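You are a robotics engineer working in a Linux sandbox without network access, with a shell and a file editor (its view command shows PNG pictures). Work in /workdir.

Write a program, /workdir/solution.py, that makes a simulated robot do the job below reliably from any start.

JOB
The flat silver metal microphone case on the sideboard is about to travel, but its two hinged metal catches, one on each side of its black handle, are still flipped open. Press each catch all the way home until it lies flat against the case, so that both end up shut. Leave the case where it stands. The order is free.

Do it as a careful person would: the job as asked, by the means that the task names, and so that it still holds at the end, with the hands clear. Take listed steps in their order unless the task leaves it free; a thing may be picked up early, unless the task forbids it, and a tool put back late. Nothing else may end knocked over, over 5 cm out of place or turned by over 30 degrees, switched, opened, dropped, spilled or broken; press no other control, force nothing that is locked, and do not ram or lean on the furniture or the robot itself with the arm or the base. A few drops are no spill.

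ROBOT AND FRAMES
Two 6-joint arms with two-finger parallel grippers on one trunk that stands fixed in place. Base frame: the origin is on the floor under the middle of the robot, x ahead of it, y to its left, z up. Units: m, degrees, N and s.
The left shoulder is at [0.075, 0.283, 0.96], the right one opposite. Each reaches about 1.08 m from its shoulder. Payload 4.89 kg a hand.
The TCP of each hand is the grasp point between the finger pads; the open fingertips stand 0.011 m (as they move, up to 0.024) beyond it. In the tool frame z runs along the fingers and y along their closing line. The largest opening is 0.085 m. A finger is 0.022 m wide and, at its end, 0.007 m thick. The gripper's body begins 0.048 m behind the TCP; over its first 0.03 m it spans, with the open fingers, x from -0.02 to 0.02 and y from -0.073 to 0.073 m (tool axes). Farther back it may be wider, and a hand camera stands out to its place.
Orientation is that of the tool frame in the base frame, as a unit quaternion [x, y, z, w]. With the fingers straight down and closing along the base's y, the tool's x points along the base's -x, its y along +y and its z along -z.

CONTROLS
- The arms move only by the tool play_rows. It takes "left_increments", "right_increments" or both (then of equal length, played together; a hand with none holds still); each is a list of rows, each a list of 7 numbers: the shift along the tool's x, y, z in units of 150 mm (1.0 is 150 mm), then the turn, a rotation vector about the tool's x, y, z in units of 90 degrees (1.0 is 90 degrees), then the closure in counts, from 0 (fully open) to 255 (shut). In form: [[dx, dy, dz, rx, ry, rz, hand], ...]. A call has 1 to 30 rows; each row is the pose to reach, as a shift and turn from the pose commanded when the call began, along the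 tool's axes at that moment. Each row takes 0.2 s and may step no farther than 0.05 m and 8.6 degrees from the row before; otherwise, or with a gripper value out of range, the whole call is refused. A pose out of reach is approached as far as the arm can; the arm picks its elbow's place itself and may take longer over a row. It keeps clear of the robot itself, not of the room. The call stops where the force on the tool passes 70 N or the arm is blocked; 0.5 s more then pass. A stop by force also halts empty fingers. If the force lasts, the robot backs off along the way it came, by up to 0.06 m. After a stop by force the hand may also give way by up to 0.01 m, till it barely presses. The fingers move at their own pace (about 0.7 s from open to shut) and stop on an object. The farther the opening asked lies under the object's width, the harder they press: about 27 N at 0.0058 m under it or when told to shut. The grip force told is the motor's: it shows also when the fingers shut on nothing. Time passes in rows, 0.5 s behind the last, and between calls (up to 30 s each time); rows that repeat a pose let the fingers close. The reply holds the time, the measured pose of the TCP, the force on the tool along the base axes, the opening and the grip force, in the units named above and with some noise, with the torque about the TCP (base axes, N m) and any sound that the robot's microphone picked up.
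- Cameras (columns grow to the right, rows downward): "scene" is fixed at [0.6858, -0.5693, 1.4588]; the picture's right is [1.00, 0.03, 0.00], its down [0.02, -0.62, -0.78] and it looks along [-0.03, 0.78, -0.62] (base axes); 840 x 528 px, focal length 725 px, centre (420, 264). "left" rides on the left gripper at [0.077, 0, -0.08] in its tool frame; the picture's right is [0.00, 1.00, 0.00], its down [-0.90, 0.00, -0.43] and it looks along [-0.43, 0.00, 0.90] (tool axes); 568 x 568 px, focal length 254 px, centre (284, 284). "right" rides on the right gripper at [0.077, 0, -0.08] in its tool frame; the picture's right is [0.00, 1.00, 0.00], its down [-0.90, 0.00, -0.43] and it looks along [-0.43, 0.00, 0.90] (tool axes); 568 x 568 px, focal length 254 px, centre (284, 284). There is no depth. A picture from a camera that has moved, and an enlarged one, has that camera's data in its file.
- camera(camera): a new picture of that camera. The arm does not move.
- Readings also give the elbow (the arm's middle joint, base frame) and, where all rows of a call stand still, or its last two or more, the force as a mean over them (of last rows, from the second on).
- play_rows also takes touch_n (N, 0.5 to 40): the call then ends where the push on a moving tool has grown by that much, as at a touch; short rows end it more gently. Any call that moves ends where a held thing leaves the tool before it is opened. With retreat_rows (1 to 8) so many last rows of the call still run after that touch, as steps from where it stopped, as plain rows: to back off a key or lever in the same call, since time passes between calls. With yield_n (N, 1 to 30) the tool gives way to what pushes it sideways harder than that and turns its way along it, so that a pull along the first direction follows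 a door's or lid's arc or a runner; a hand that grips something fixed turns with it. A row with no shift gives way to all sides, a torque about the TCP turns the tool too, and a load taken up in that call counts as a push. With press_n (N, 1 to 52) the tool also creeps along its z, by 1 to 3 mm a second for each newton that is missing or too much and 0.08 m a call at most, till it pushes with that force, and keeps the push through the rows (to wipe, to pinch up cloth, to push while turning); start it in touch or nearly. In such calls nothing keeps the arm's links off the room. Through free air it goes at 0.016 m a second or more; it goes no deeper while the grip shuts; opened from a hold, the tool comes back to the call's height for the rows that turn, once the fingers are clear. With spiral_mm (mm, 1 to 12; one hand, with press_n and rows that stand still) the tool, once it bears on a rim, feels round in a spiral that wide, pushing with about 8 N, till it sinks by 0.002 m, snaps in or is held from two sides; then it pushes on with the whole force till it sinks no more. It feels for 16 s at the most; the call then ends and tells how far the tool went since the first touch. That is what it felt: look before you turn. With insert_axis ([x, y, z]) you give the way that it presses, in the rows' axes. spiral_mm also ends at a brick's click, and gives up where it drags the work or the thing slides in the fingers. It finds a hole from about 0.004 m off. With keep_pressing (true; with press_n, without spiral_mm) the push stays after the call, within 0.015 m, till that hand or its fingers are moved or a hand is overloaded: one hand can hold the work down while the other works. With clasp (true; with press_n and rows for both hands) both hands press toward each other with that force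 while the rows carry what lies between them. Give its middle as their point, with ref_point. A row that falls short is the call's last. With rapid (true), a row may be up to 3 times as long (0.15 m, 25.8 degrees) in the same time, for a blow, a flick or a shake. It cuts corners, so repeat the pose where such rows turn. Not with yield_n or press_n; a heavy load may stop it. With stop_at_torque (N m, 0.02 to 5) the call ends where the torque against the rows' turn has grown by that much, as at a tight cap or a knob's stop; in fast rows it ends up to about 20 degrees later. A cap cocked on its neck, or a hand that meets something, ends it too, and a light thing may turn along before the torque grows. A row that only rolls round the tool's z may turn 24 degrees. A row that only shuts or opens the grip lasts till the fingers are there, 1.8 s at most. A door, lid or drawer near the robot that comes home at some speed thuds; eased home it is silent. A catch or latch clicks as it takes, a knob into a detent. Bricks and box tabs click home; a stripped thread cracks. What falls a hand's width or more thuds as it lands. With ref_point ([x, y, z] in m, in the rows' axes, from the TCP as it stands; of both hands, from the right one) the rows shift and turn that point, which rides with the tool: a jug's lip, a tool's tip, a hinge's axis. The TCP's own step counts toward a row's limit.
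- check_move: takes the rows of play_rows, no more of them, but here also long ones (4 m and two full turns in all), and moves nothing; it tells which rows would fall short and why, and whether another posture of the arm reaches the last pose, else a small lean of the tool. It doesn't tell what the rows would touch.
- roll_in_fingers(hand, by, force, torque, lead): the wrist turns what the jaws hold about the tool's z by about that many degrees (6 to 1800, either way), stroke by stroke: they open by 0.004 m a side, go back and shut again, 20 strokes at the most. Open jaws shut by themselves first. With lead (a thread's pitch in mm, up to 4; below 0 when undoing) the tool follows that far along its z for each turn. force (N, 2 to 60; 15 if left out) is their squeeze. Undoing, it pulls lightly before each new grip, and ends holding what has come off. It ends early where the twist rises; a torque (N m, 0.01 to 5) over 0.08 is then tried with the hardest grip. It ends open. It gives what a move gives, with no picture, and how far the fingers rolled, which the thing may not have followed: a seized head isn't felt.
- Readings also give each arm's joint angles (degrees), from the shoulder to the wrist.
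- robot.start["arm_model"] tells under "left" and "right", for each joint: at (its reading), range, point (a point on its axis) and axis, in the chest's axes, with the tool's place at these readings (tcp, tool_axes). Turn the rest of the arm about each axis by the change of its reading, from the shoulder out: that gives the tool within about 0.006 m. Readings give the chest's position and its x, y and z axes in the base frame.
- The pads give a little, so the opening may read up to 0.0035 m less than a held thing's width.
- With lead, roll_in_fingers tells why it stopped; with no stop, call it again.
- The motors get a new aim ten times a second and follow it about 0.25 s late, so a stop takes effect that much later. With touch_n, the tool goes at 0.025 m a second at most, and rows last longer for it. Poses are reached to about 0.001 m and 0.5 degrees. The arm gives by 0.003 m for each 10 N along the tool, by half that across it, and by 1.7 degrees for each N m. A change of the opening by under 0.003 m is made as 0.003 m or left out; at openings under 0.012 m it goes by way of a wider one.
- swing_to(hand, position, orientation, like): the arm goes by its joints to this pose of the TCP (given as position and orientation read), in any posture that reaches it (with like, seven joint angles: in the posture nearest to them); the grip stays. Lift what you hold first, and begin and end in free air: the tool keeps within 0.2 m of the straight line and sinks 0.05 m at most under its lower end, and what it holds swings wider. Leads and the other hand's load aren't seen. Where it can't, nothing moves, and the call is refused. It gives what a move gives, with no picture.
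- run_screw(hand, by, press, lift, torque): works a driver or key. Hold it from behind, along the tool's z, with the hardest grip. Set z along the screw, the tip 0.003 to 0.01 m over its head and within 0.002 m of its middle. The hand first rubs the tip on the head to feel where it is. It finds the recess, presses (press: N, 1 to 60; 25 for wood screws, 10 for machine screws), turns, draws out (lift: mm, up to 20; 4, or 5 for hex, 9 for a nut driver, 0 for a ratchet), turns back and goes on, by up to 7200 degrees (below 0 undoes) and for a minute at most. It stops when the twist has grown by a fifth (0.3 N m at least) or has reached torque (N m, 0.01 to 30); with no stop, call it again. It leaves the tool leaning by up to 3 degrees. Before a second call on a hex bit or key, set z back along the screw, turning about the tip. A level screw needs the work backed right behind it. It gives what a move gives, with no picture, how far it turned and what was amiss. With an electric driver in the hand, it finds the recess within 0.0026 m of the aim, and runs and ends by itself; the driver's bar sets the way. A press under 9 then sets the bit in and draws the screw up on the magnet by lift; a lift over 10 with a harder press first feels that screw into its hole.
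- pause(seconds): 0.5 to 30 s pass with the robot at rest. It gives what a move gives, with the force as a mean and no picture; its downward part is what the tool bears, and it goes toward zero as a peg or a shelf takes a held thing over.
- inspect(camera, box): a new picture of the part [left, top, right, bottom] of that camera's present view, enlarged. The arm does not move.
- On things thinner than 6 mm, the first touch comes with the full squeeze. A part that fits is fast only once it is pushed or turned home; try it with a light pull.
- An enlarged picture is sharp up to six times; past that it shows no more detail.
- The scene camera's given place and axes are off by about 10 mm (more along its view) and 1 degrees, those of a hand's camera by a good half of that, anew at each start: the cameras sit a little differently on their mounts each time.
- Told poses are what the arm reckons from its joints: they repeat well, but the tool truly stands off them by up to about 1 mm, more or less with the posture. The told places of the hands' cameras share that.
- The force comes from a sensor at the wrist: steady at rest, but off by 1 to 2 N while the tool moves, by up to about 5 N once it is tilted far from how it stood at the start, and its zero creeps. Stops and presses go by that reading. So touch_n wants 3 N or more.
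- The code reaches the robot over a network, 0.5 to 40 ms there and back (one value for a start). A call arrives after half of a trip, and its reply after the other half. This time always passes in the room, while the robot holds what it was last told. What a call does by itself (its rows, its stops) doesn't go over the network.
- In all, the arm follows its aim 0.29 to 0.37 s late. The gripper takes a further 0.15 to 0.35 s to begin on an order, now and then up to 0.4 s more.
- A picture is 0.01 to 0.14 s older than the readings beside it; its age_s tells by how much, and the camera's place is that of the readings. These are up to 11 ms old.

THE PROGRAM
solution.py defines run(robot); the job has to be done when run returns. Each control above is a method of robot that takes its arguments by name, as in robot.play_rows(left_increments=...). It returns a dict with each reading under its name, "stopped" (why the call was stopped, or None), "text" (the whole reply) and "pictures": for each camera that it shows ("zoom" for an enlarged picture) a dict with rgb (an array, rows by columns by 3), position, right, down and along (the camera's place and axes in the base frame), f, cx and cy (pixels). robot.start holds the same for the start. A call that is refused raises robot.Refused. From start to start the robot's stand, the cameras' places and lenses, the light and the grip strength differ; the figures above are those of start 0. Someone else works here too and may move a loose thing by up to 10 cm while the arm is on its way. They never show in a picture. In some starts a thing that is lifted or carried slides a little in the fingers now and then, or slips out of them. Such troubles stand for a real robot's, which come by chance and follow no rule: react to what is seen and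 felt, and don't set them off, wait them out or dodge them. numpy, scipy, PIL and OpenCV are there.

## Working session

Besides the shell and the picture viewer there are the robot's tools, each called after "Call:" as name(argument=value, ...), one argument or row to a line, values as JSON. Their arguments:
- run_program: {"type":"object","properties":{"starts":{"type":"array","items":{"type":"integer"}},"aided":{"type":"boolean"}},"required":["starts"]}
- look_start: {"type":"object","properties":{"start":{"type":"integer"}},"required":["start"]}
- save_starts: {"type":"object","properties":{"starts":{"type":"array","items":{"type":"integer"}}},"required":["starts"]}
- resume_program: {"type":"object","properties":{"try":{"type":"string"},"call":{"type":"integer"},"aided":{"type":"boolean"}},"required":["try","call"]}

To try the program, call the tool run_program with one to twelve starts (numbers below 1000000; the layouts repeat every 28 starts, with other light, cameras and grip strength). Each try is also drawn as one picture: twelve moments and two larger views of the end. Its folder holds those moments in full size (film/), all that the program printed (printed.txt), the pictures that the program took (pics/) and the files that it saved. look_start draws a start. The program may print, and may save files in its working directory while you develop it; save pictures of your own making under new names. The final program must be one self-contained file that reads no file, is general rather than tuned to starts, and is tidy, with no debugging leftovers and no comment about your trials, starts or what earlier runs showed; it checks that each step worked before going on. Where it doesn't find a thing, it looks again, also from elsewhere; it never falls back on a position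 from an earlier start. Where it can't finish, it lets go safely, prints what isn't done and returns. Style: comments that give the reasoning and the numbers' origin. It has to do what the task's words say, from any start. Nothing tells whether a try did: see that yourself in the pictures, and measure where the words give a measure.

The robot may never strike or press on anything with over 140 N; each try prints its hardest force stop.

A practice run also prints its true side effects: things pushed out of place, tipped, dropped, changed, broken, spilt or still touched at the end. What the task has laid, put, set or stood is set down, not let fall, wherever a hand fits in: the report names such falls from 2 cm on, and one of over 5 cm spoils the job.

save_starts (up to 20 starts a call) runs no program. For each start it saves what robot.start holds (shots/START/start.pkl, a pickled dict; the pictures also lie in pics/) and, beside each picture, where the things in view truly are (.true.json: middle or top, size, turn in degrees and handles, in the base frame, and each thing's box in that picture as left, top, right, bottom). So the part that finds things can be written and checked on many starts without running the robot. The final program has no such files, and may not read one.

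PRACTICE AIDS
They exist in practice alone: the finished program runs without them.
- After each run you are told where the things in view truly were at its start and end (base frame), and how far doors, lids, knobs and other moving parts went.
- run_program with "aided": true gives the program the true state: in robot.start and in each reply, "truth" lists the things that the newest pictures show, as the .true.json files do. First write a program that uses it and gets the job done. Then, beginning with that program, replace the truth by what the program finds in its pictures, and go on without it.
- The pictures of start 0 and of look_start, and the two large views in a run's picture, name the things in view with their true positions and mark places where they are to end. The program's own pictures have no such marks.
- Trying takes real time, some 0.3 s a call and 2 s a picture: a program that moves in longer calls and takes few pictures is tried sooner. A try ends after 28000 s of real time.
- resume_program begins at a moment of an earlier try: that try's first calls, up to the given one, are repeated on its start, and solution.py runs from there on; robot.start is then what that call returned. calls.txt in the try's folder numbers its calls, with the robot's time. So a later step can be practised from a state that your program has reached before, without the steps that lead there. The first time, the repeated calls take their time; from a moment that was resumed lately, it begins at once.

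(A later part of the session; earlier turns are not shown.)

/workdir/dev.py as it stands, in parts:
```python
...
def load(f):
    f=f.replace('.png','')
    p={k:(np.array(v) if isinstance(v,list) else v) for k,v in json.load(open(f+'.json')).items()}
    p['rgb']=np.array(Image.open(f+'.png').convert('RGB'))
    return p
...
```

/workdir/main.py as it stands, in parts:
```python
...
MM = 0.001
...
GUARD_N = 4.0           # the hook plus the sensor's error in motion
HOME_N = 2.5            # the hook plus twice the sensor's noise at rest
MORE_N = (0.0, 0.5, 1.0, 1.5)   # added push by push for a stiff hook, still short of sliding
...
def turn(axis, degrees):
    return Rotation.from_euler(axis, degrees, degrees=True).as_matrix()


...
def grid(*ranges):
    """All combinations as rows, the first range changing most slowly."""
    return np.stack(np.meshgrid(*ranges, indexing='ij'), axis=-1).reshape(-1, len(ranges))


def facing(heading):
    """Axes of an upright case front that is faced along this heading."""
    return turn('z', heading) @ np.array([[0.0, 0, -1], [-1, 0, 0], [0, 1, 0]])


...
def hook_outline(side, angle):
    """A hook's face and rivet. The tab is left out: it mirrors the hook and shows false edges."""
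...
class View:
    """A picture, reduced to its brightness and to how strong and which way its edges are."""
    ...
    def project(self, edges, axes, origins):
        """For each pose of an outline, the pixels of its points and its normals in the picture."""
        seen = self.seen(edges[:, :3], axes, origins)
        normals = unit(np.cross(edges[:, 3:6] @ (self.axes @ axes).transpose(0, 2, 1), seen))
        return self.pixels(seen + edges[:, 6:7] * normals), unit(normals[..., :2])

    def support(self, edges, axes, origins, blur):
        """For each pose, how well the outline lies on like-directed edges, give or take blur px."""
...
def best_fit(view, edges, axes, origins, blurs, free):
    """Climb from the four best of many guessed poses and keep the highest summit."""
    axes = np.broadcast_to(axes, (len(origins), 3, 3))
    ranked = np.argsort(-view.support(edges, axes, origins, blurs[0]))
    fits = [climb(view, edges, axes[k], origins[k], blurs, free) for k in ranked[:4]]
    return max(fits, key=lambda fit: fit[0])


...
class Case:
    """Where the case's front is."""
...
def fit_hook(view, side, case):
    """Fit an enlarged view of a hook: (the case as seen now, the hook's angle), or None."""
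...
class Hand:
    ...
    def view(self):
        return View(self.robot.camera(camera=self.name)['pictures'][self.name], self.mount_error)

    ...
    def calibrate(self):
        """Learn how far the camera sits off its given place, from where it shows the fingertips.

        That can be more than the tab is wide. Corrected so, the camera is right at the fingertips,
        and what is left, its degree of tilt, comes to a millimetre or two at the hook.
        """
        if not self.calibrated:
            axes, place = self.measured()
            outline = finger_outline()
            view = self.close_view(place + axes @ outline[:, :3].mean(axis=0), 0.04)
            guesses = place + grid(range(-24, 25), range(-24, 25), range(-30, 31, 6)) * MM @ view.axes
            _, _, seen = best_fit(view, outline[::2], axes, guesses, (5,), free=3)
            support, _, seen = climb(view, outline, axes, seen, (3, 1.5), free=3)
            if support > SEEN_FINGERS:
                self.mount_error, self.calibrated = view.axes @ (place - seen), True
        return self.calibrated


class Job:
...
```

Call:
run_program(
  starts=[25,26,27,28,29,30,31,32],
)

```text
start 25: the program ran to its end; ended at 77 s after 41 calls; force stops 0; side effects: none; picture: runs/011_start25/film.png
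truly, at the start (base frame, m): microphone case left catch middle [0.722, 0.124, 0.85], turned to 70.0 degrees (shut 0.0, open 70.0); microphone case right catch middle [0.723, -0.104, 0.851], turned to 70.0 degrees (shut 0.0, open 70.0); paint brush middle [0.708, 0.269, 0.812], turned -86.0 degrees; spray bottle trigger middle [0.993, 0.404, 1.025], turned to -0.0 degrees (shut 0.0, open 20.0); marker pen middle [0.715, -0.3, 0.809], turned -86.0 degrees; headphone cord middle [0.761, -0.215, 0.803]; tumbler middle [0.845, 0.5, 0.846], turned -90.0 degrees; dusting cloth middle [0.858, 0.288, 0.801], its own corners [[0.753, 0.386, 0.801], [0.758, 0.189, 0.801], [0.956, 0.193, 0.801], [0.952, 0.39, 0.802]], 100% lying open; pen middle [0.75, -0.3, 0.805], turned -95.0 degrees; lid middle [0.985, 0.52, 1.01], turned -90.0 degrees; microphone case lid middle [0.872, -0.01, 0.9], turned to -0.0 degrees (shut 0.0, open 100.0); spray bottle middle [1.005, 0.37, 0.935], turned -70.0 degrees
truly, at the end (base frame, m): microphone case left catch middle [0.723, 0.109, 0.87], turned to 0.0 degrees (shut 0.0, open 70.0); microphone case right catch middle [0.724, -0.119, 0.871], turned to 0.0 degrees (shut 0.0, open 70.0)
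truly, parts that move: microphone case left catch turns from 0 (shut) to 70 (open) degrees: 70 at the start, -0 to 70 on the way, 0 at the end; microphone case right catch turns from 0 (shut) to 70 (open) degrees: 70 at the start, -0 to 70 on the way, 0 at the end; spray bottle trigger turns from 0 (shut) to 20 (open) degrees: -0 at the start, -0 to -0 on the way, -0 at the end; microphone case lid turns from 0 (shut) to 100 (open) degrees: -0 at the start, -0 to -0 on the way, -0 at the end; top sideboard drawer slides from 0 (shut) to 308 (open) mm: 0 at the start, 0 to 0 on the way, 0 at the end
   fingers 0.443 [-0.2  0.   0.1]
   fit right 69.75 0.248 [ 0.7211 -0.1268  0.8514] 0.6 
   fit right 70.25 0.309 [ 0.7218 -0.1263  0.851 ] 0.2 
g-4.0 g-3.4 -3.8 -3.4 -2.8 -3.1 -0.9 -4.9 -3.8    fit right 0.25 0.293 [ 0.722  -0.1268  0.8509] 0.6 
The right catch is shut.
   fingers 0.465 [ 0.3  0.  -0. ]
   fit left 69.25 0.281 [0.7188 0.1034 0.8489] 0.3 
g-1.1 g-1.1 -0.0 -0.2 -0.5 -0.6 -0.7 -0.8 0.8 2.4 -1.9 -1.7    fit left -0.25 0.22 [0.7188 0.1033 0.8486] 0.5 
The left catch is shut.

start 26: the program ran to its end; ended at 76 s after 41 calls; force stops 0; side effects: none; picture: runs/011_start26/film.png
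truly, at the start (base frame, m): microphone case left catch middle [0.722, 0.124, 0.85], turned to 70.0 degrees (shut 0.0, open 70.0); microphone case right catch middle [0.723, -0.104, 0.851], turned to 70.0 degrees (shut 0.0, open 70.0); paint brush middle [0.708, 0.269, 0.812], turned -86.0 degrees; marker pen middle [0.715, -0.3, 0.809], turned -86.0 degrees; dusting cloth middle [0.858, 0.288, 0.801], its own corners [[0.753, 0.386, 0.801], [0.758, 0.189, 0.801], [0.956, 0.193, 0.801], [0.952, 0.39, 0.802]], 100% lying open; pen middle [0.75, -0.3, 0.805], turned -95.0 degrees; tumbler middle [0.845, 0.5, 0.846], turned -90.0 degrees; headphone cord middle [0.761, -0.215, 0.803]; spray bottle trigger middle [0.993, 0.404, 1.025], turned to -0.0 degrees (shut 0.0, open 20.0); lid middle [0.985, 0.52, 1.01], turned -90.0 degrees
truly, at the end (base frame, m): microphone case left catch middle [0.723, 0.109, 0.87], turned to 0.0 degrees (shut 0.0, open 70.0); microphone case right catch middle [0.724, -0.119, 0.871], turned to 0.0 degrees (shut 0.0, open 70.0)
truly, parts that move: microphone case left catch turns from 0 (shut) to 70 (open) degrees: 70 at the start, -0 to 70 on the way, 0 at the end; microphone case right catch turns from 0 (shut) to 70 (open) degrees: 70 at the start, -0 to 70 on the way, 0 at the end; spray bottle trigger turns from 0 (shut) to 20 (open) degrees: -0 at the start, -0 to -0 on the way, -0 at the end; microphone case lid turns from 0 (shut) to 100 (open) degrees: -0 at the start, -0 to -0 on the way, -0 at the end; top sideboard drawer slides from 0 (shut) to 308 (open) mm: 0 at the start, 0 to 0 on the way, 0 at the end
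   fingers 0.467 [0.5 0.  0.1]
   fit right 70.0 0.238 [ 0.7211 -0.1257  0.8498] -0.1 
   fit right 70.0 0.317 [ 0.7214 -0.1252  0.8505] 0.2 
g0.2 g0.0 1.5 1.6 1.7 0.8 2.0 3.4 0.2 0.2    fit right 0.0 0.282 [ 0.7218 -0.1258  0.8502] 0.3 
The right catch is shut.
   fingers 0.464 [0.1 0.  0.1]
   fit left 70.0 0.264 [0.7197 0.1018 0.8498] 0.4 
g-0.9 g0.3 0.3 0.5 0.3 -0.7 1.0 2.7 4.7 -0.4 -0.4    fit left -0.5 0.232 [0.7195 0.1018 0.8497] 0.4 
The left catch is shut.

start 27: the program ran to its end; ended at 74 s after 41 calls; force stops 0; side effects: none; picture: runs/011_start27/film.png
truly, at the start (base frame, m): microphone case left catch middle [0.722, 0.124, 0.85], turned to 70.0 degrees (shut 0.0, open 70.0); microphone case right catch middle [0.723, -0.104, 0.851], turned to 70.0 degrees (shut 0.0, open 70.0); paint brush middle [0.708, 0.269, 0.812], turned -86.0 degrees; marker pen middle [0.715, -0.3, 0.809], turned -86.0 degrees; dusting cloth middle [0.858, 0.288, 0.801], its own corners [[0.753, 0.386, 0.801], [0.758, 0.189, 0.801], [0.956, 0.193, 0.801], [0.952, 0.39, 0.802]], 100% lying open; headphone cord middle [0.761, -0.215, 0.803]; pen middle [0.75, -0.3, 0.805], turned -95.0 degrees; microphone case lid middle [0.872, -0.01, 0.9], turned to -0.0 degrees (shut 0.0, open 100.0); spray bottle trigger middle [0.993, 0.404, 1.025], turned to -0.0 degrees (shut 0.0, open 20.0); tumbler middle [0.845, 0.5, 0.846], turned -90.0 degrees; microphone case middle [0.853, -0.011, 0.839], turned -90.0 degrees; spray bottle middle [1.005, 0.37, 0.935], turned -70.0 degrees; sponge middle [1.005, 0.23, 0.816]
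truly, at the end (base frame, m): microphone case left catch middle [0.722, 0.108, 0.87], turned to 0.0 degrees (shut 0.0, open 70.0); microphone case right catch middle [0.724, -0.12, 0.871], turned to 0.0 degrees (shut 0.0, open 70.0)
truly, parts that move: microphone case left catch turns from 0 (shut) to 70 (open) degrees: 70 at the start, 0 to 70 on the way, 0 at the end; microphone case right catch turns from 0 (shut) to 70 (open) degrees: 70 at the start, -0 to 70 on the way, 0 at the end; microphone case lid turns from 0 (shut) to 100 (open) degrees: -0 at the start, -0 to -0 on the way, -0 at the end; spray bottle trigger turns from 0 (shut) to 20 (open) degrees: -0 at the start, -0 to -0 on the way, -0 at the end; top sideboard drawer slides from 0 (shut) to 308 (open) mm: 0 at the start, 0 to 0 on the way, 0 at the end
   fingers 0.454 [0.  0.  0.1]
   fit right 69.75 0.244 [ 0.721  -0.1254  0.8504] 0.3 
   fit right 70.0 0.318 [ 0.7217 -0.1258  0.8507] 0.5 
g-1.4 g-1.0 -0.2 -1.0 -0.3 1.2 2.0 -1.4 -1.3    fit right 0.0 0.298 [ 0.7216 -0.1263  0.8505] 0.7 
The right catch is shut.
   fingers 0.447 [ 0.3 -0.  -0. ]
   fit left 69.5 0.301 [0.721  0.1029 0.8505] -0.4 
g0.8 g1.3 1.4 1.7 1.5 1.5 1.1 3.0 2.9 5.4 0.9 0.9    fit left -0.25 0.262 [0.7214 0.1023 0.8503] 0.2 
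The left catch is shut.

start 28: the program ran to its end; ended at 72 s after 39 calls; force stops 0; side effects: none; picture: runs/011_start28/film.png
truly, at the start (base frame, m): microphone case left catch middle [0.672, 0.125, 0.85], turned to 70.0 degrees (shut 0.0, open 70.0); microphone case right catch middle [0.673, -0.103, 0.851], turned to 70.0 degrees (shut 0.0, open 70.0); paint brush middle [0.658, 0.27, 0.812], turned -86.0 degrees; dusting cloth middle [0.808, 0.288, 0.801], its own corners [[0.703, 0.386, 0.801], [0.707, 0.189, 0.801], [0.906, 0.193, 0.801], [0.901, 0.39, 0.802]], 100% lying open; tumbler middle [0.795, 0.5, 0.846], turned -90.0 degrees; marker pen middle [0.665, -0.3, 0.809], turned -86.0 degrees; headphone cord middle [0.711, -0.215, 0.803]; pen middle [0.7, -0.3, 0.805], turned -95.0 degrees; spray bottle middle [0.955, 0.37, 0.935], turned -70.0 degrees; microphone case lid middle [0.822, -0.01, 0.9], turned to -0.0 degrees (shut 0.0, open 100.0); water bottle middle [0.935, 0.52, 0.906], turned -90.0 degrees; sponge middle [0.955, 0.23, 0.816]; headphone plug middle [0.825, -0.29, 0.806], turned 180.0 degrees; microphone case middle [0.803, -0.01, 0.839], turned -90.0 degrees
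truly, at the end (base frame, m): microphone case left catch middle [0.672, 0.109, 0.87], turned to 0.0 degrees (shut 0.0, open 70.0); microphone case right catch middle [0.674, -0.119, 0.871], turned to 0.0 degrees (shut 0.0, open 70.0); marker pen middle [0.665, -0.3, 0.809], turned -86.0 degrees; headphones middle [0.745, -0.65, 0.837], turned -78.0 degrees
truly, parts that move: microphone case left catch turns from 0 (shut) to 70 (open) degrees: 70 at the start, -0 to 70 on the way, 0 at the end; microphone case right catch turns from 0 (shut) to 70 (open) degrees: 70 at the start, -0 to 70 on the way, 0 at the end; microphone case lid turns from 0 (shut) to 100 (open) degrees: -0 at the start, -0 to -0 on the way, -0 at the end; top sideboard drawer slides from 0 (shut) to 308 (open) mm: 0 at the start, 0 to 0 on the way, 0 at the end; spray bottle trigger turns from 0 (shut) to 20 (open) degrees: -0 at the start, -0 to -0 on the way, -0 at the end
   fingers 0.454 [ 0.4 -0.  -0. ]
   fit right 69.75 0.262 [ 0.6701 -0.1271  0.8509] -0.5 
   fit right 70.25 0.311 [ 0.6707 -0.1257  0.8502] -0.3 
g-0.9 g-0.7 0.2 0.5 0.2 0.7 1.6 3.4 -0.9 -0.5    fit right -0.25 0.249 [ 0.6708 -0.1261  0.8502] 0.1 
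The right catch is shut.
   fingers 0.434 [ 0.2 -0.   0. ]
   fit left 70.0 0.255 [0.6693 0.1011 0.85  ] -0.3 
g-0.7 g-0.7 0.6 0.1 0.5 1.3 3.6 -0.6 -0.7    fit left 0.0 0.198 [0.669  0.1011 0.85  ] -0.2 
The left catch is shut.

start 29: the program ran to its end; ended at 80 s after 42 calls; force stops 0; side effects: none; picture: runs/011_start29/film.png
truly, at the start (base frame, m): microphone case left catch middle [0.722, 0.074, 0.85], turned to 70.0 degrees (shut 0.0, open 70.0); microphone case right catch middle [0.723, -0.154, 0.851], turned to 70.0 degrees (shut 0.0, open 70.0); paint brush middle [0.708, 0.219, 0.812], turned -86.0 degrees; marker pen middle [0.715, -0.35, 0.809], turned -86.0 degrees; pen middle [0.75, -0.35, 0.805], turned -95.0 degrees; headphone cord middle [0.761, -0.265, 0.803]; dusting cloth middle [0.858, 0.238, 0.801], its own corners [[0.753, 0.336, 0.801], [0.758, 0.139, 0.801], [0.956, 0.143, 0.801], [0.952, 0.34, 0.802]], 100% lying open; microphone case lid middle [0.872, -0.06, 0.9], turned to -0.0 degrees (shut 0.0, open 100.0)
truly, at the end (base frame, m): microphone case left catch middle [0.723, 0.059, 0.87], turned to 0.0 degrees (shut 0.0, open 70.0); microphone case right catch middle [0.724, -0.169, 0.871], turned to 0.0 degrees (shut 0.0, open 70.0)
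truly, parts that move: microphone case left catch turns from 0 (shut) to 70 (open) degrees: 70 at the start, -0 to 70 on the way, 0 at the end; microphone case right catch turns from 0 (shut) to 70 (open) degrees: 70 at the start, -0 to 70 on the way, 0 at the end; microphone case lid turns from 0 (shut) to 100 (open) degrees: -0 at the start, -0 to -0 on the way, -0 at the end; top sideboard drawer slides from 0 (shut) to 308 (open) mm: 0 at the start, 0 to 0 on the way, 0 at the end; spray bottle trigger turns from 0 (shut) to 20 (open) degrees: -0 at the start, -0 to -0 on the way, -0 at the end
   fingers 0.457 [ 0.3  0.  -0. ]
   fit right 70.25 0.275 [ 0.7218 -0.1736  0.8505] 0.1 
   fit right 70.0 0.309 [ 0.7224 -0.1751  0.8507] 0.3 
g0.7 g0.4 1.2 1.7 1.7 1.5 1.8 3.3 0.5 0.9    fit right 0.25 0.293 [ 0.7224 -0.1757  0.8504] 0.5 
The right catch is shut.
   fingers 0.442 [ 0.3 -0.   0.1]
   fit left 70.5 0.249 [0.7193 0.0533 0.8495] 0.5 
g-0.5 g-0.5 1.1 0.9 1.1 0.8 1.0 0.9 0.8 2.1 -0.1 -0.1    fit left -0.25 0.201 [0.7201 0.0533 0.8492] 0.9 
The left catch is shut.

start 30: the program ran to its end; ended at 78 s after 41 calls; force stops 0; side effects: none; picture: runs/011_start30/film.png
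truly, at the start (base frame, m): microphone case left catch middle [0.722, 0.124, 0.85], turned to 70.0 degrees (shut 0.0, open 70.0); microphone case right catch middle [0.723, -0.104, 0.851], turned to 70.0 degrees (shut 0.0, open 70.0); paint brush middle [0.708, 0.269, 0.812], turned -86.0 degrees; marker pen middle [0.715, -0.3, 0.809], turned -86.0 degrees; headphone cord middle [0.761, -0.215, 0.803]; pen middle [0.75, -0.3, 0.805], turned -95.0 degrees; microphone case lid middle [0.872, -0.01, 0.9], turned to -0.0 degrees (shut 0.0, open 100.0); microphone case middle [0.853, -0.011, 0.839], turned -90.0 degrees
truly, at the end (base frame, m): microphone case left catch middle [0.723, 0.109, 0.87], turned to 0.0 degrees (shut 0.0, open 70.0); microphone case right catch middle [0.724, -0.119, 0.871], turned to 0.0 degrees (shut 0.0, open 70.0)
truly, parts that move: microphone case left catch turns from 0 (shut) to 70 (open) degrees: 70 at the start, -0 to 70 on the way, 0 at the end; microphone case right catch turns from 0 (shut) to 70 (open) degrees: 70 at the start, -0 to 70 on the way, 0 at the end; microphone case lid turns from 0 (shut) to 100 (open) degrees: -0 at the start, -0 to -0 on the way, -0 at the end; top sideboard drawer slides from 0 (shut) to 308 (open) mm: 0 at the start, 0 to 0 on the way, 0 at the end; spray bottle trigger turns from 0 (shut) to 20 (open) degrees: -0 at the start, -0 to -0 on the way, -0 at the end
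   fingers 0.474 [ 0.2 -0.  -0. ]
   fit right 69.75 0.233 [ 0.7228 -0.1243  0.8529] 0.2 
   fit right 70.0 0.32 [ 0.7226 -0.1245  0.8517] 0.4 
g0.8 g0.7 1.9 1.8 2.0 2.0 2.9 4.7 0.7 1.2    fit right 0.0 0.296 [ 0.7229 -0.1252  0.8514] 0.5 
The right catch is shut.
   fingers 0.458 [ 0.4 -0.  -0. ]
   fit left 69.5 0.28 [0.7191 0.103  0.8479] 0.0 
g2.0 g2.2 3.4 3.3 3.0 3.2 3.2 3.6 5.3 2.5 2.5    fit left 0.0 0.259 [0.7195 0.1027 0.8476] 0.2 
The left catch is shut.

start 31: the program ran to its end; ended at 79 s after 42 calls; force stops 0; side effects: none; picture: runs/011_start31/film.png
truly, at the start (base frame, m): microphone case left catch middle [0.672, 0.124, 0.85], turned to 70.0 degrees (shut 0.0, open 70.0); microphone case right catch middle [0.673, -0.104, 0.851], turned to 70.0 degrees (shut 0.0, open 70.0); marker pen middle [0.665, -0.3, 0.809], turned -86.0 degrees; pen middle [0.7, -0.3, 0.805], turned -95.0 degrees; headphone cord middle [0.711, -0.215, 0.803]; paint brush middle [0.658, 0.269, 0.812], turned -86.0 degrees; headphone plug middle [0.825, -0.29, 0.806], turned 180.0 degrees; spray bottle trigger middle [0.943, 0.404, 1.025], turned to -0.0 degrees (shut 0.0, open 20.0); dusting cloth middle [0.808, 0.288, 0.801], its own corners [[0.703, 0.386, 0.801], [0.708, 0.189, 0.801], [0.906, 0.193, 0.801], [0.902, 0.39, 0.802]], 100% lying open; tumbler middle [0.795, 0.5, 0.846], turned -90.0 degrees; microphone case lid middle [0.822, -0.01, 0.9], turned to -0.0 degrees (shut 0.0, open 100.0); notebook middle [0.91, -0.43, 0.806], turned -86.0 degrees; guitar pick middle [0.953, -0.302, 0.801], turned 64.0 degrees; spray bottle middle [0.955, 0.37, 0.935], turned -70.0 degrees; microphone case middle [0.803, -0.011, 0.839], turned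 -90.0 degrees; guitar pick middle [0.963, -0.256, 0.801], turned -80.0 degrees
truly, at the end (base frame, m): microphone case left catch middle [0.673, 0.109, 0.87], turned to 0.0 degrees (shut 0.0, open 70.0); microphone case right catch middle [0.674, -0.119, 0.871], turned to 0.0 degrees (shut 0.0, open 70.0); marker pen middle [0.665, -0.3, 0.809], turned -86.0 degrees; headphones middle [0.745, -0.65, 0.837], turned -78.0 degrees
truly, parts that move: microphone case left catch turns from 0 (shut) to 70 (open) degrees: 70 at the start, -0 to 70 on the way, 0 at the end; microphone case right catch turns from 0 (shut) to 70 (open) degrees: 70 at the start, -0 to 70 on the way, 0 at the end; spray bottle trigger turns from 0 (shut) to 20 (open) degrees: -0 at the start, -0 to -0 on the way, -0 at the end; microphone case lid turns from 0 (shut) to 100 (open) degrees: -0 at the start, -0 to -0 on the way, -0 at the end; top sideboard drawer slides from 0 (shut) to 308 (open) mm: 0 at the start, 0 to 0 on the way, 0 at the end
   fingers 0.469 [-0.  -0.   0.1]
   fit right 70.5 0.251 [ 0.671  -0.1248  0.8503] 0.1 
   fit right 70.25 0.302 [ 0.6713 -0.1253  0.8508] 0.2 
g-0.3 g-0.3 1.2 0.9 0.9 0.6 1.8 3.0 -0.2 0.1    fit right 0.0 0.263 [ 0.6716 -0.1254  0.8508] 0.5 
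The right catch is shut.
   fingers 0.427 [0.4 0.  0. ]
   fit left 70.25 0.249 [0.6695 0.104  0.849 ] 0.9 
g0.4 g0.4 1.9 1.7 2.1 2.2 0.6 1.2 1.5 3.0 0.3 0.5    fit left -0.5 0.211 [0.6697 0.1042 0.8489] 0.8 
The left catch is shut.

start 32: the program ran to its end; ended at 75 s after 40 calls; force stops 0; side effects: none; picture: runs/011_start32/film.png
truly, at the start (base frame, m): microphone case left catch middle [0.722, 0.074, 0.85], turned to 70.0 degrees (shut 0.0, open 70.0); microphone case right catch middle [0.723, -0.154, 0.851], turned to 70.0 degrees (shut 0.0, open 70.0); paint brush middle [0.708, 0.219, 0.812], turned -86.0 degrees; marker pen middle [0.715, -0.35, 0.809], turned -86.0 degrees; headphone cord middle [0.761, -0.265, 0.803]; pen middle [0.75, -0.35, 0.805], turned -95.0 degrees; dusting cloth middle [0.858, 0.238, 0.801], its own corners [[0.753, 0.336, 0.801], [0.758, 0.139, 0.801], [0.956, 0.143, 0.801], [0.952, 0.34, 0.802]], 100% lying open; microphone case lid middle [0.872, -0.06, 0.9], turned to -0.0 degrees (shut 0.0, open 100.0); tumbler middle [0.845, 0.45, 0.846], turned -90.0 degrees; headphone plug middle [0.875, -0.34, 0.806], turned 180.0 degrees; microphone case middle [0.853, -0.061, 0.839], turned -90.0 degrees
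truly, at the end (base frame, m): microphone case left catch middle [0.723, 0.059, 0.87], turned to 0.0 degrees (shut 0.0, open 70.0); microphone case right catch middle [0.724, -0.169, 0.871], turned to 0.0 degrees (shut 0.0, open 70.0)
truly, parts that move: microphone case left catch turns from 0 (shut) to 70 (open) degrees: 70 at the start, -0 to 70 on the way, 0 at the end; microphone case right catch turns from 0 (shut) to 70 (open) degrees: 70 at the start, -0 to 70 on the way, 0 at the end; microphone case lid turns from 0 (shut) to 100 (open) degrees: -0 at the start, -0 to -0 on the way, -0 at the end; top sideboard drawer slides from 0 (shut) to 308 (open) mm: 0 at the start, 0 to 0 on the way, 0 at the end; spray bottle trigger turns from 0 (shut) to 20 (open) degrees: -0 at the start, -0 to -0 on the way, -0 at the end
   fingers 0.46 [ 0.3 -0.   0.1]
   fit right 70.0 0.278 [ 0.7232 -0.1747  0.8534] 0.1 
   fit right 69.75 0.303 [ 0.7229 -0.1757  0.8514] 0.2 
g-1.3 g-1.4 -0.2 -0.6 -1.0 0.3 1.6 -1.5 -1.1    fit right 0.0 0.253 [ 0.7229 -0.176   0.8516] 0.5 
The right catch is shut.
   fingers 0.467 [0.4 0.  0. ]
   fit left 70.75 0.229 [0.7195 0.0518 0.8496] 0.3 
g1.0 g1.0 2.1 2.0 2.8 1.8 1.6 3.0 5.1 0.9 1.1    fit left 0.0 0.198 [0.7195 0.0517 0.8494] 0.4 
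The left catch is shut.
```

```bash
cd /workdir && cat > t12.py <<'EOF'
import main as S, numpy as np, glob, cv2, re
from dev import load
from PIL import Image
ims=[]
for st,(x,y,z) in ((28,(0.669,0.1011,0.85)),(29,(0.7201,0.0533,0.8492)),(32,(0.7195,0.0517,0.8494)),(27,(0.7214,0.1023,0.8503))):
    f=sorted(glob.glob(f'runs/011_start{st}/pics/*zoom.png'))[-1]
    pic=load(f); v=S.View(pic,np.zeros(3))
    A=S.facing(0)@S.turn('x',-1.75); O=np.array([x,y,z])-A@[-.114,0,.007]
    S.SEEN_HOOK=-1
    c,ang=S.fit_hook(v,'left',S.Case(A,O))
    angles=np.arange(-10,85,1.); rivet=np.array([-.114,0,0]); T=c.axes@S.turn('z',angles)
    sup=v.support(S.hook_outline('left',0),T,c.origin+(c.axes-T)@rivet,1.5)
    print(st,ang,sup.round(2)[::2])
    px=v.project(S.hook_outline('left',ang),c.axes[None],c.origin[None])[0][0]
    im=cv2.resize(pic['rgb'],None,fx=4,fy=4,interpolation=cv2.INTER_CUBIC)
    for p in (px+.5)*4-.5: cv2.circle(im,(int(p[0]),int(p[1])),1,(0,255,255),-1)
    m=(px.mean(0)*4).astype(int)
    ims.append(im[m[1]-480:m[1]+480,m[0]-240:m[0]+240][::-1,::-1])
Image.fromarray(np.hstack(ims)).save('v.png')
EOF
python3 t12.py
```

```text
28 0.0 [0.06 0.07 0.09 0.1  0.14 0.2  0.12 0.1  0.09 0.08 0.08 0.07 0.05 0.03
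 0.03 0.03 0.02 0.02 0.02 0.01 0.01 0.01 0.01 0.01 0.01 0.01 0.01 0.01
 0.01 0.01 0.02 0.02 0.02 0.02 0.01 0.01 0.01 0.02 0.02 0.02 0.02 0.03
 0.03 0.03 0.03 0.03 0.01 0.01]
29 -0.75 [0.05 0.06 0.09 0.13 0.17 0.19 0.09 0.08 0.08 0.08 0.08 0.06 0.05 0.03
 0.03 0.03 0.02 0.03 0.03 0.03 0.01 0.01 0.01 0.02 0.01 0.02 0.02 0.02
 0.01 0.01 0.   0.01 0.01 0.01 0.01 0.01 0.01 0.02 0.02 0.02 0.02 0.03
 0.03 0.03 0.03 0.03 0.02 0.01]
32 -0.25 [0.05 0.06 0.09 0.12 0.14 0.19 0.11 0.08 0.09 0.08 0.09 0.07 0.04 0.03
 0.03 0.03 0.03 0.02 0.03 0.03 0.02 0.02 0.02 0.02 0.02 0.02 0.02 0.02
 0.02 0.01 0.01 0.02 0.02 0.02 0.01 0.02 0.02 0.03 0.03 0.02 0.03 0.03
 0.04 0.04 0.03 0.03 0.01 0.01]
27 -0.5 [0.06 0.07 0.11 0.16 0.2  0.24 0.14 0.13 0.09 0.09 0.06 0.04 0.03 0.01
 0.01 0.01 0.01 0.02 0.01 0.01 0.   0.   0.01 0.01 0.   0.   0.   0.
 0.   0.01 0.01 0.01 0.01 0.01 0.01 0.   0.01 0.02 0.02 0.02 0.02 0.02
 0.02 0.02 0.02 0.03 0.01 0.01]
```

View /workdir/v.png

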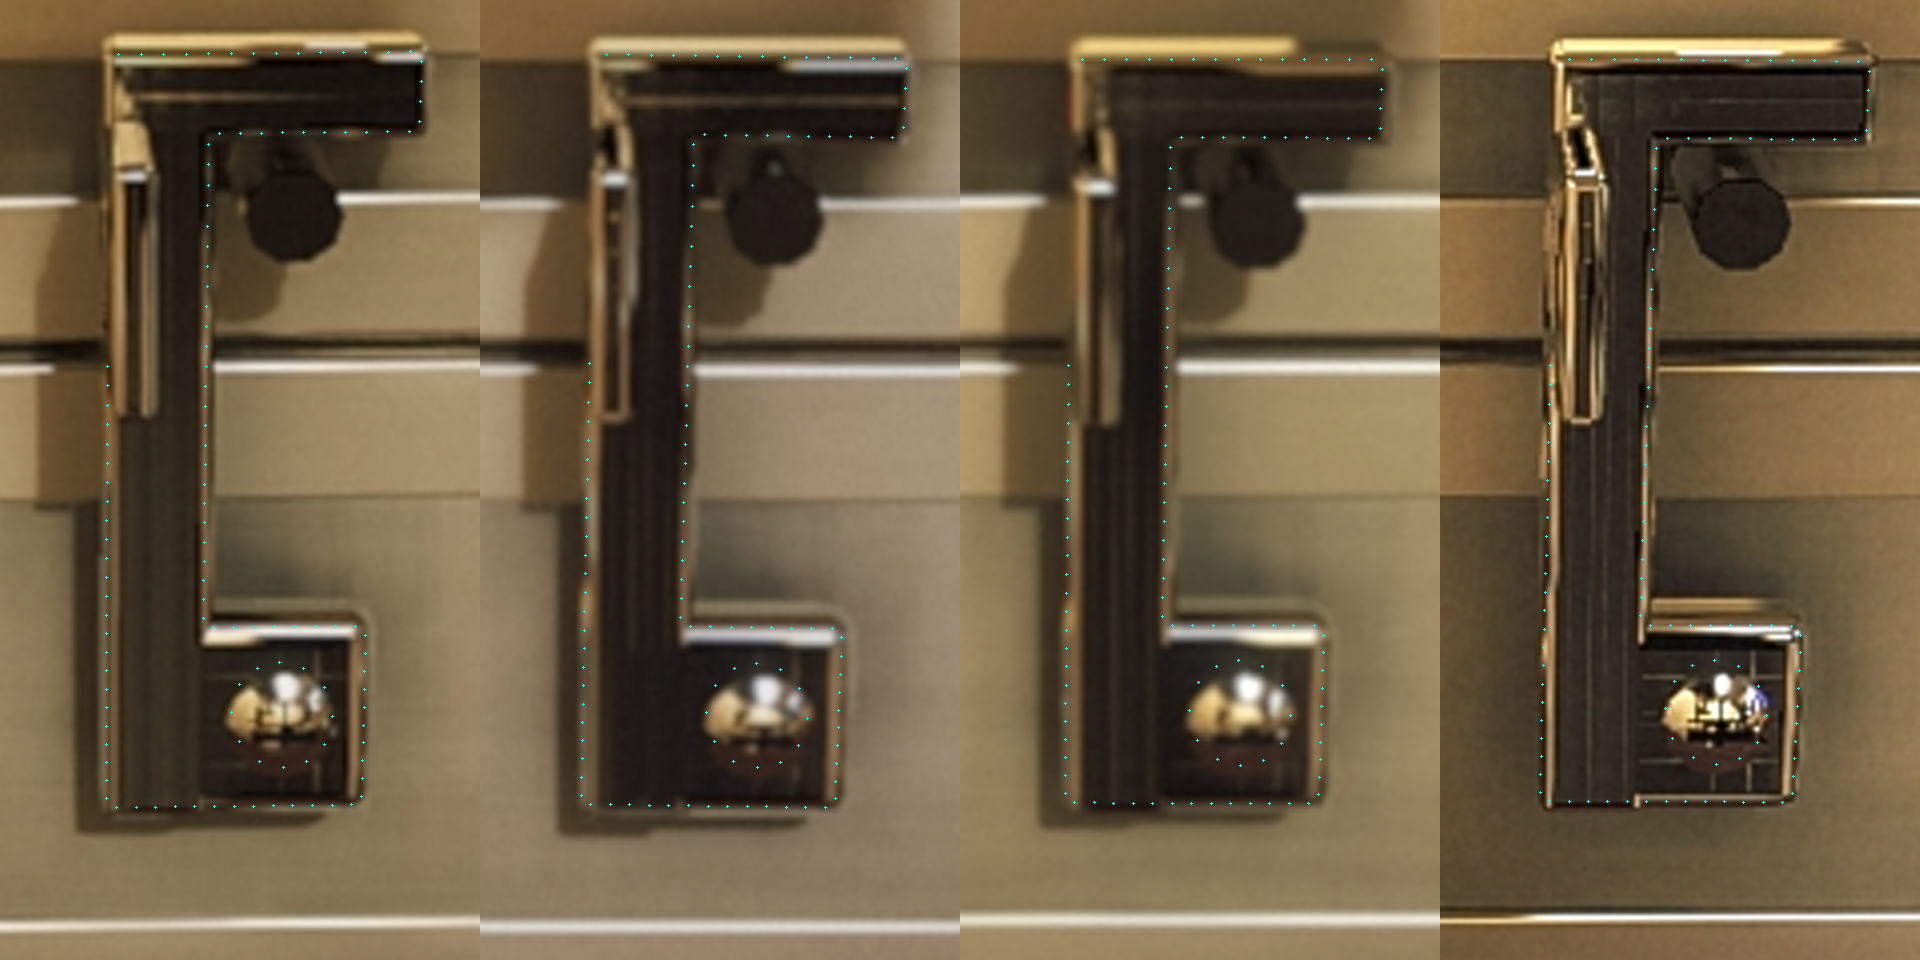

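```bash
cd /workdir && python3 - <<'EOF'
s=open('main.py').read()
s=s.replace("HOME_N = 2.5            # the hook plus twice the sensor's noise at rest","HOME_N = 3.0            # the hook plus three times the sensor's noise at rest")
s=s.replace('''            guesses = place + grid(range(-24, 25), range(-24, 25), range(-30, 31, 6)) * MM @ view.axes
            _, _, seen = best_fit(view, outline[::2], axes, guesses, (5,), free=3)
''','''            shifts = grid(range(-24, 25), range(-24, 25), range(-30, 31, 6)) * MM @ view.axes
            _, _, seen = best_fit(view, outline[::2], axes, place + shifts, (5,), free=3)
''')
open('main.py','w').write(s)
EOF
cat > fault_tail.py <<'EOF'


_run2=run
def run(robot):
    import os
    os.makedirs('/tmp/faultctr',exist_ok=True)
    k=0
    while True:
        try: os.mkdir(f'/tmp/faultctr/{k}'); break
        except FileExistsError: k+=1
    SC=[((0,100),(0,6),(0,-6)),((0,-100),(0,-12),(0,12)),((100,0),(0,25),(0,-25)),((-100,0),(0,-25),(0,25)),
        ((20,20),(0,60),(0,-60)),((0,0),(0,-100),(10,0)),((0,0),(30,0),(-10,0)),((0,0),(-40,0),(60,0))]
    sc=SC[k%len(SC)]; print('SCENARIO',k,sc)
    f,p=Job.find_case,Job.push_hook; done=set()
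    def shift(job,d): job.case=Case(job.case.axes,job.case.origin+np.array([*d,0])*MM)
    def find_case(s):
        print('   find_case'); f(s)
        if 'f' not in done: done.add('f'); shift(s,sc[0])
    def push_hook(s,hand,side,angle,more):
        if side not in done: done.add(side); shift(s,sc[1+(side=='left')])
        p(s,hand,side,angle,more)
    Job.find_case,Job.push_hook=find_case,push_hook
    _run2(robot)
EOF
rm -rf /tmp/faultctr; cat main.py dbg_tail.py fault_tail.py > solution.py
```

```text
(no output)
```

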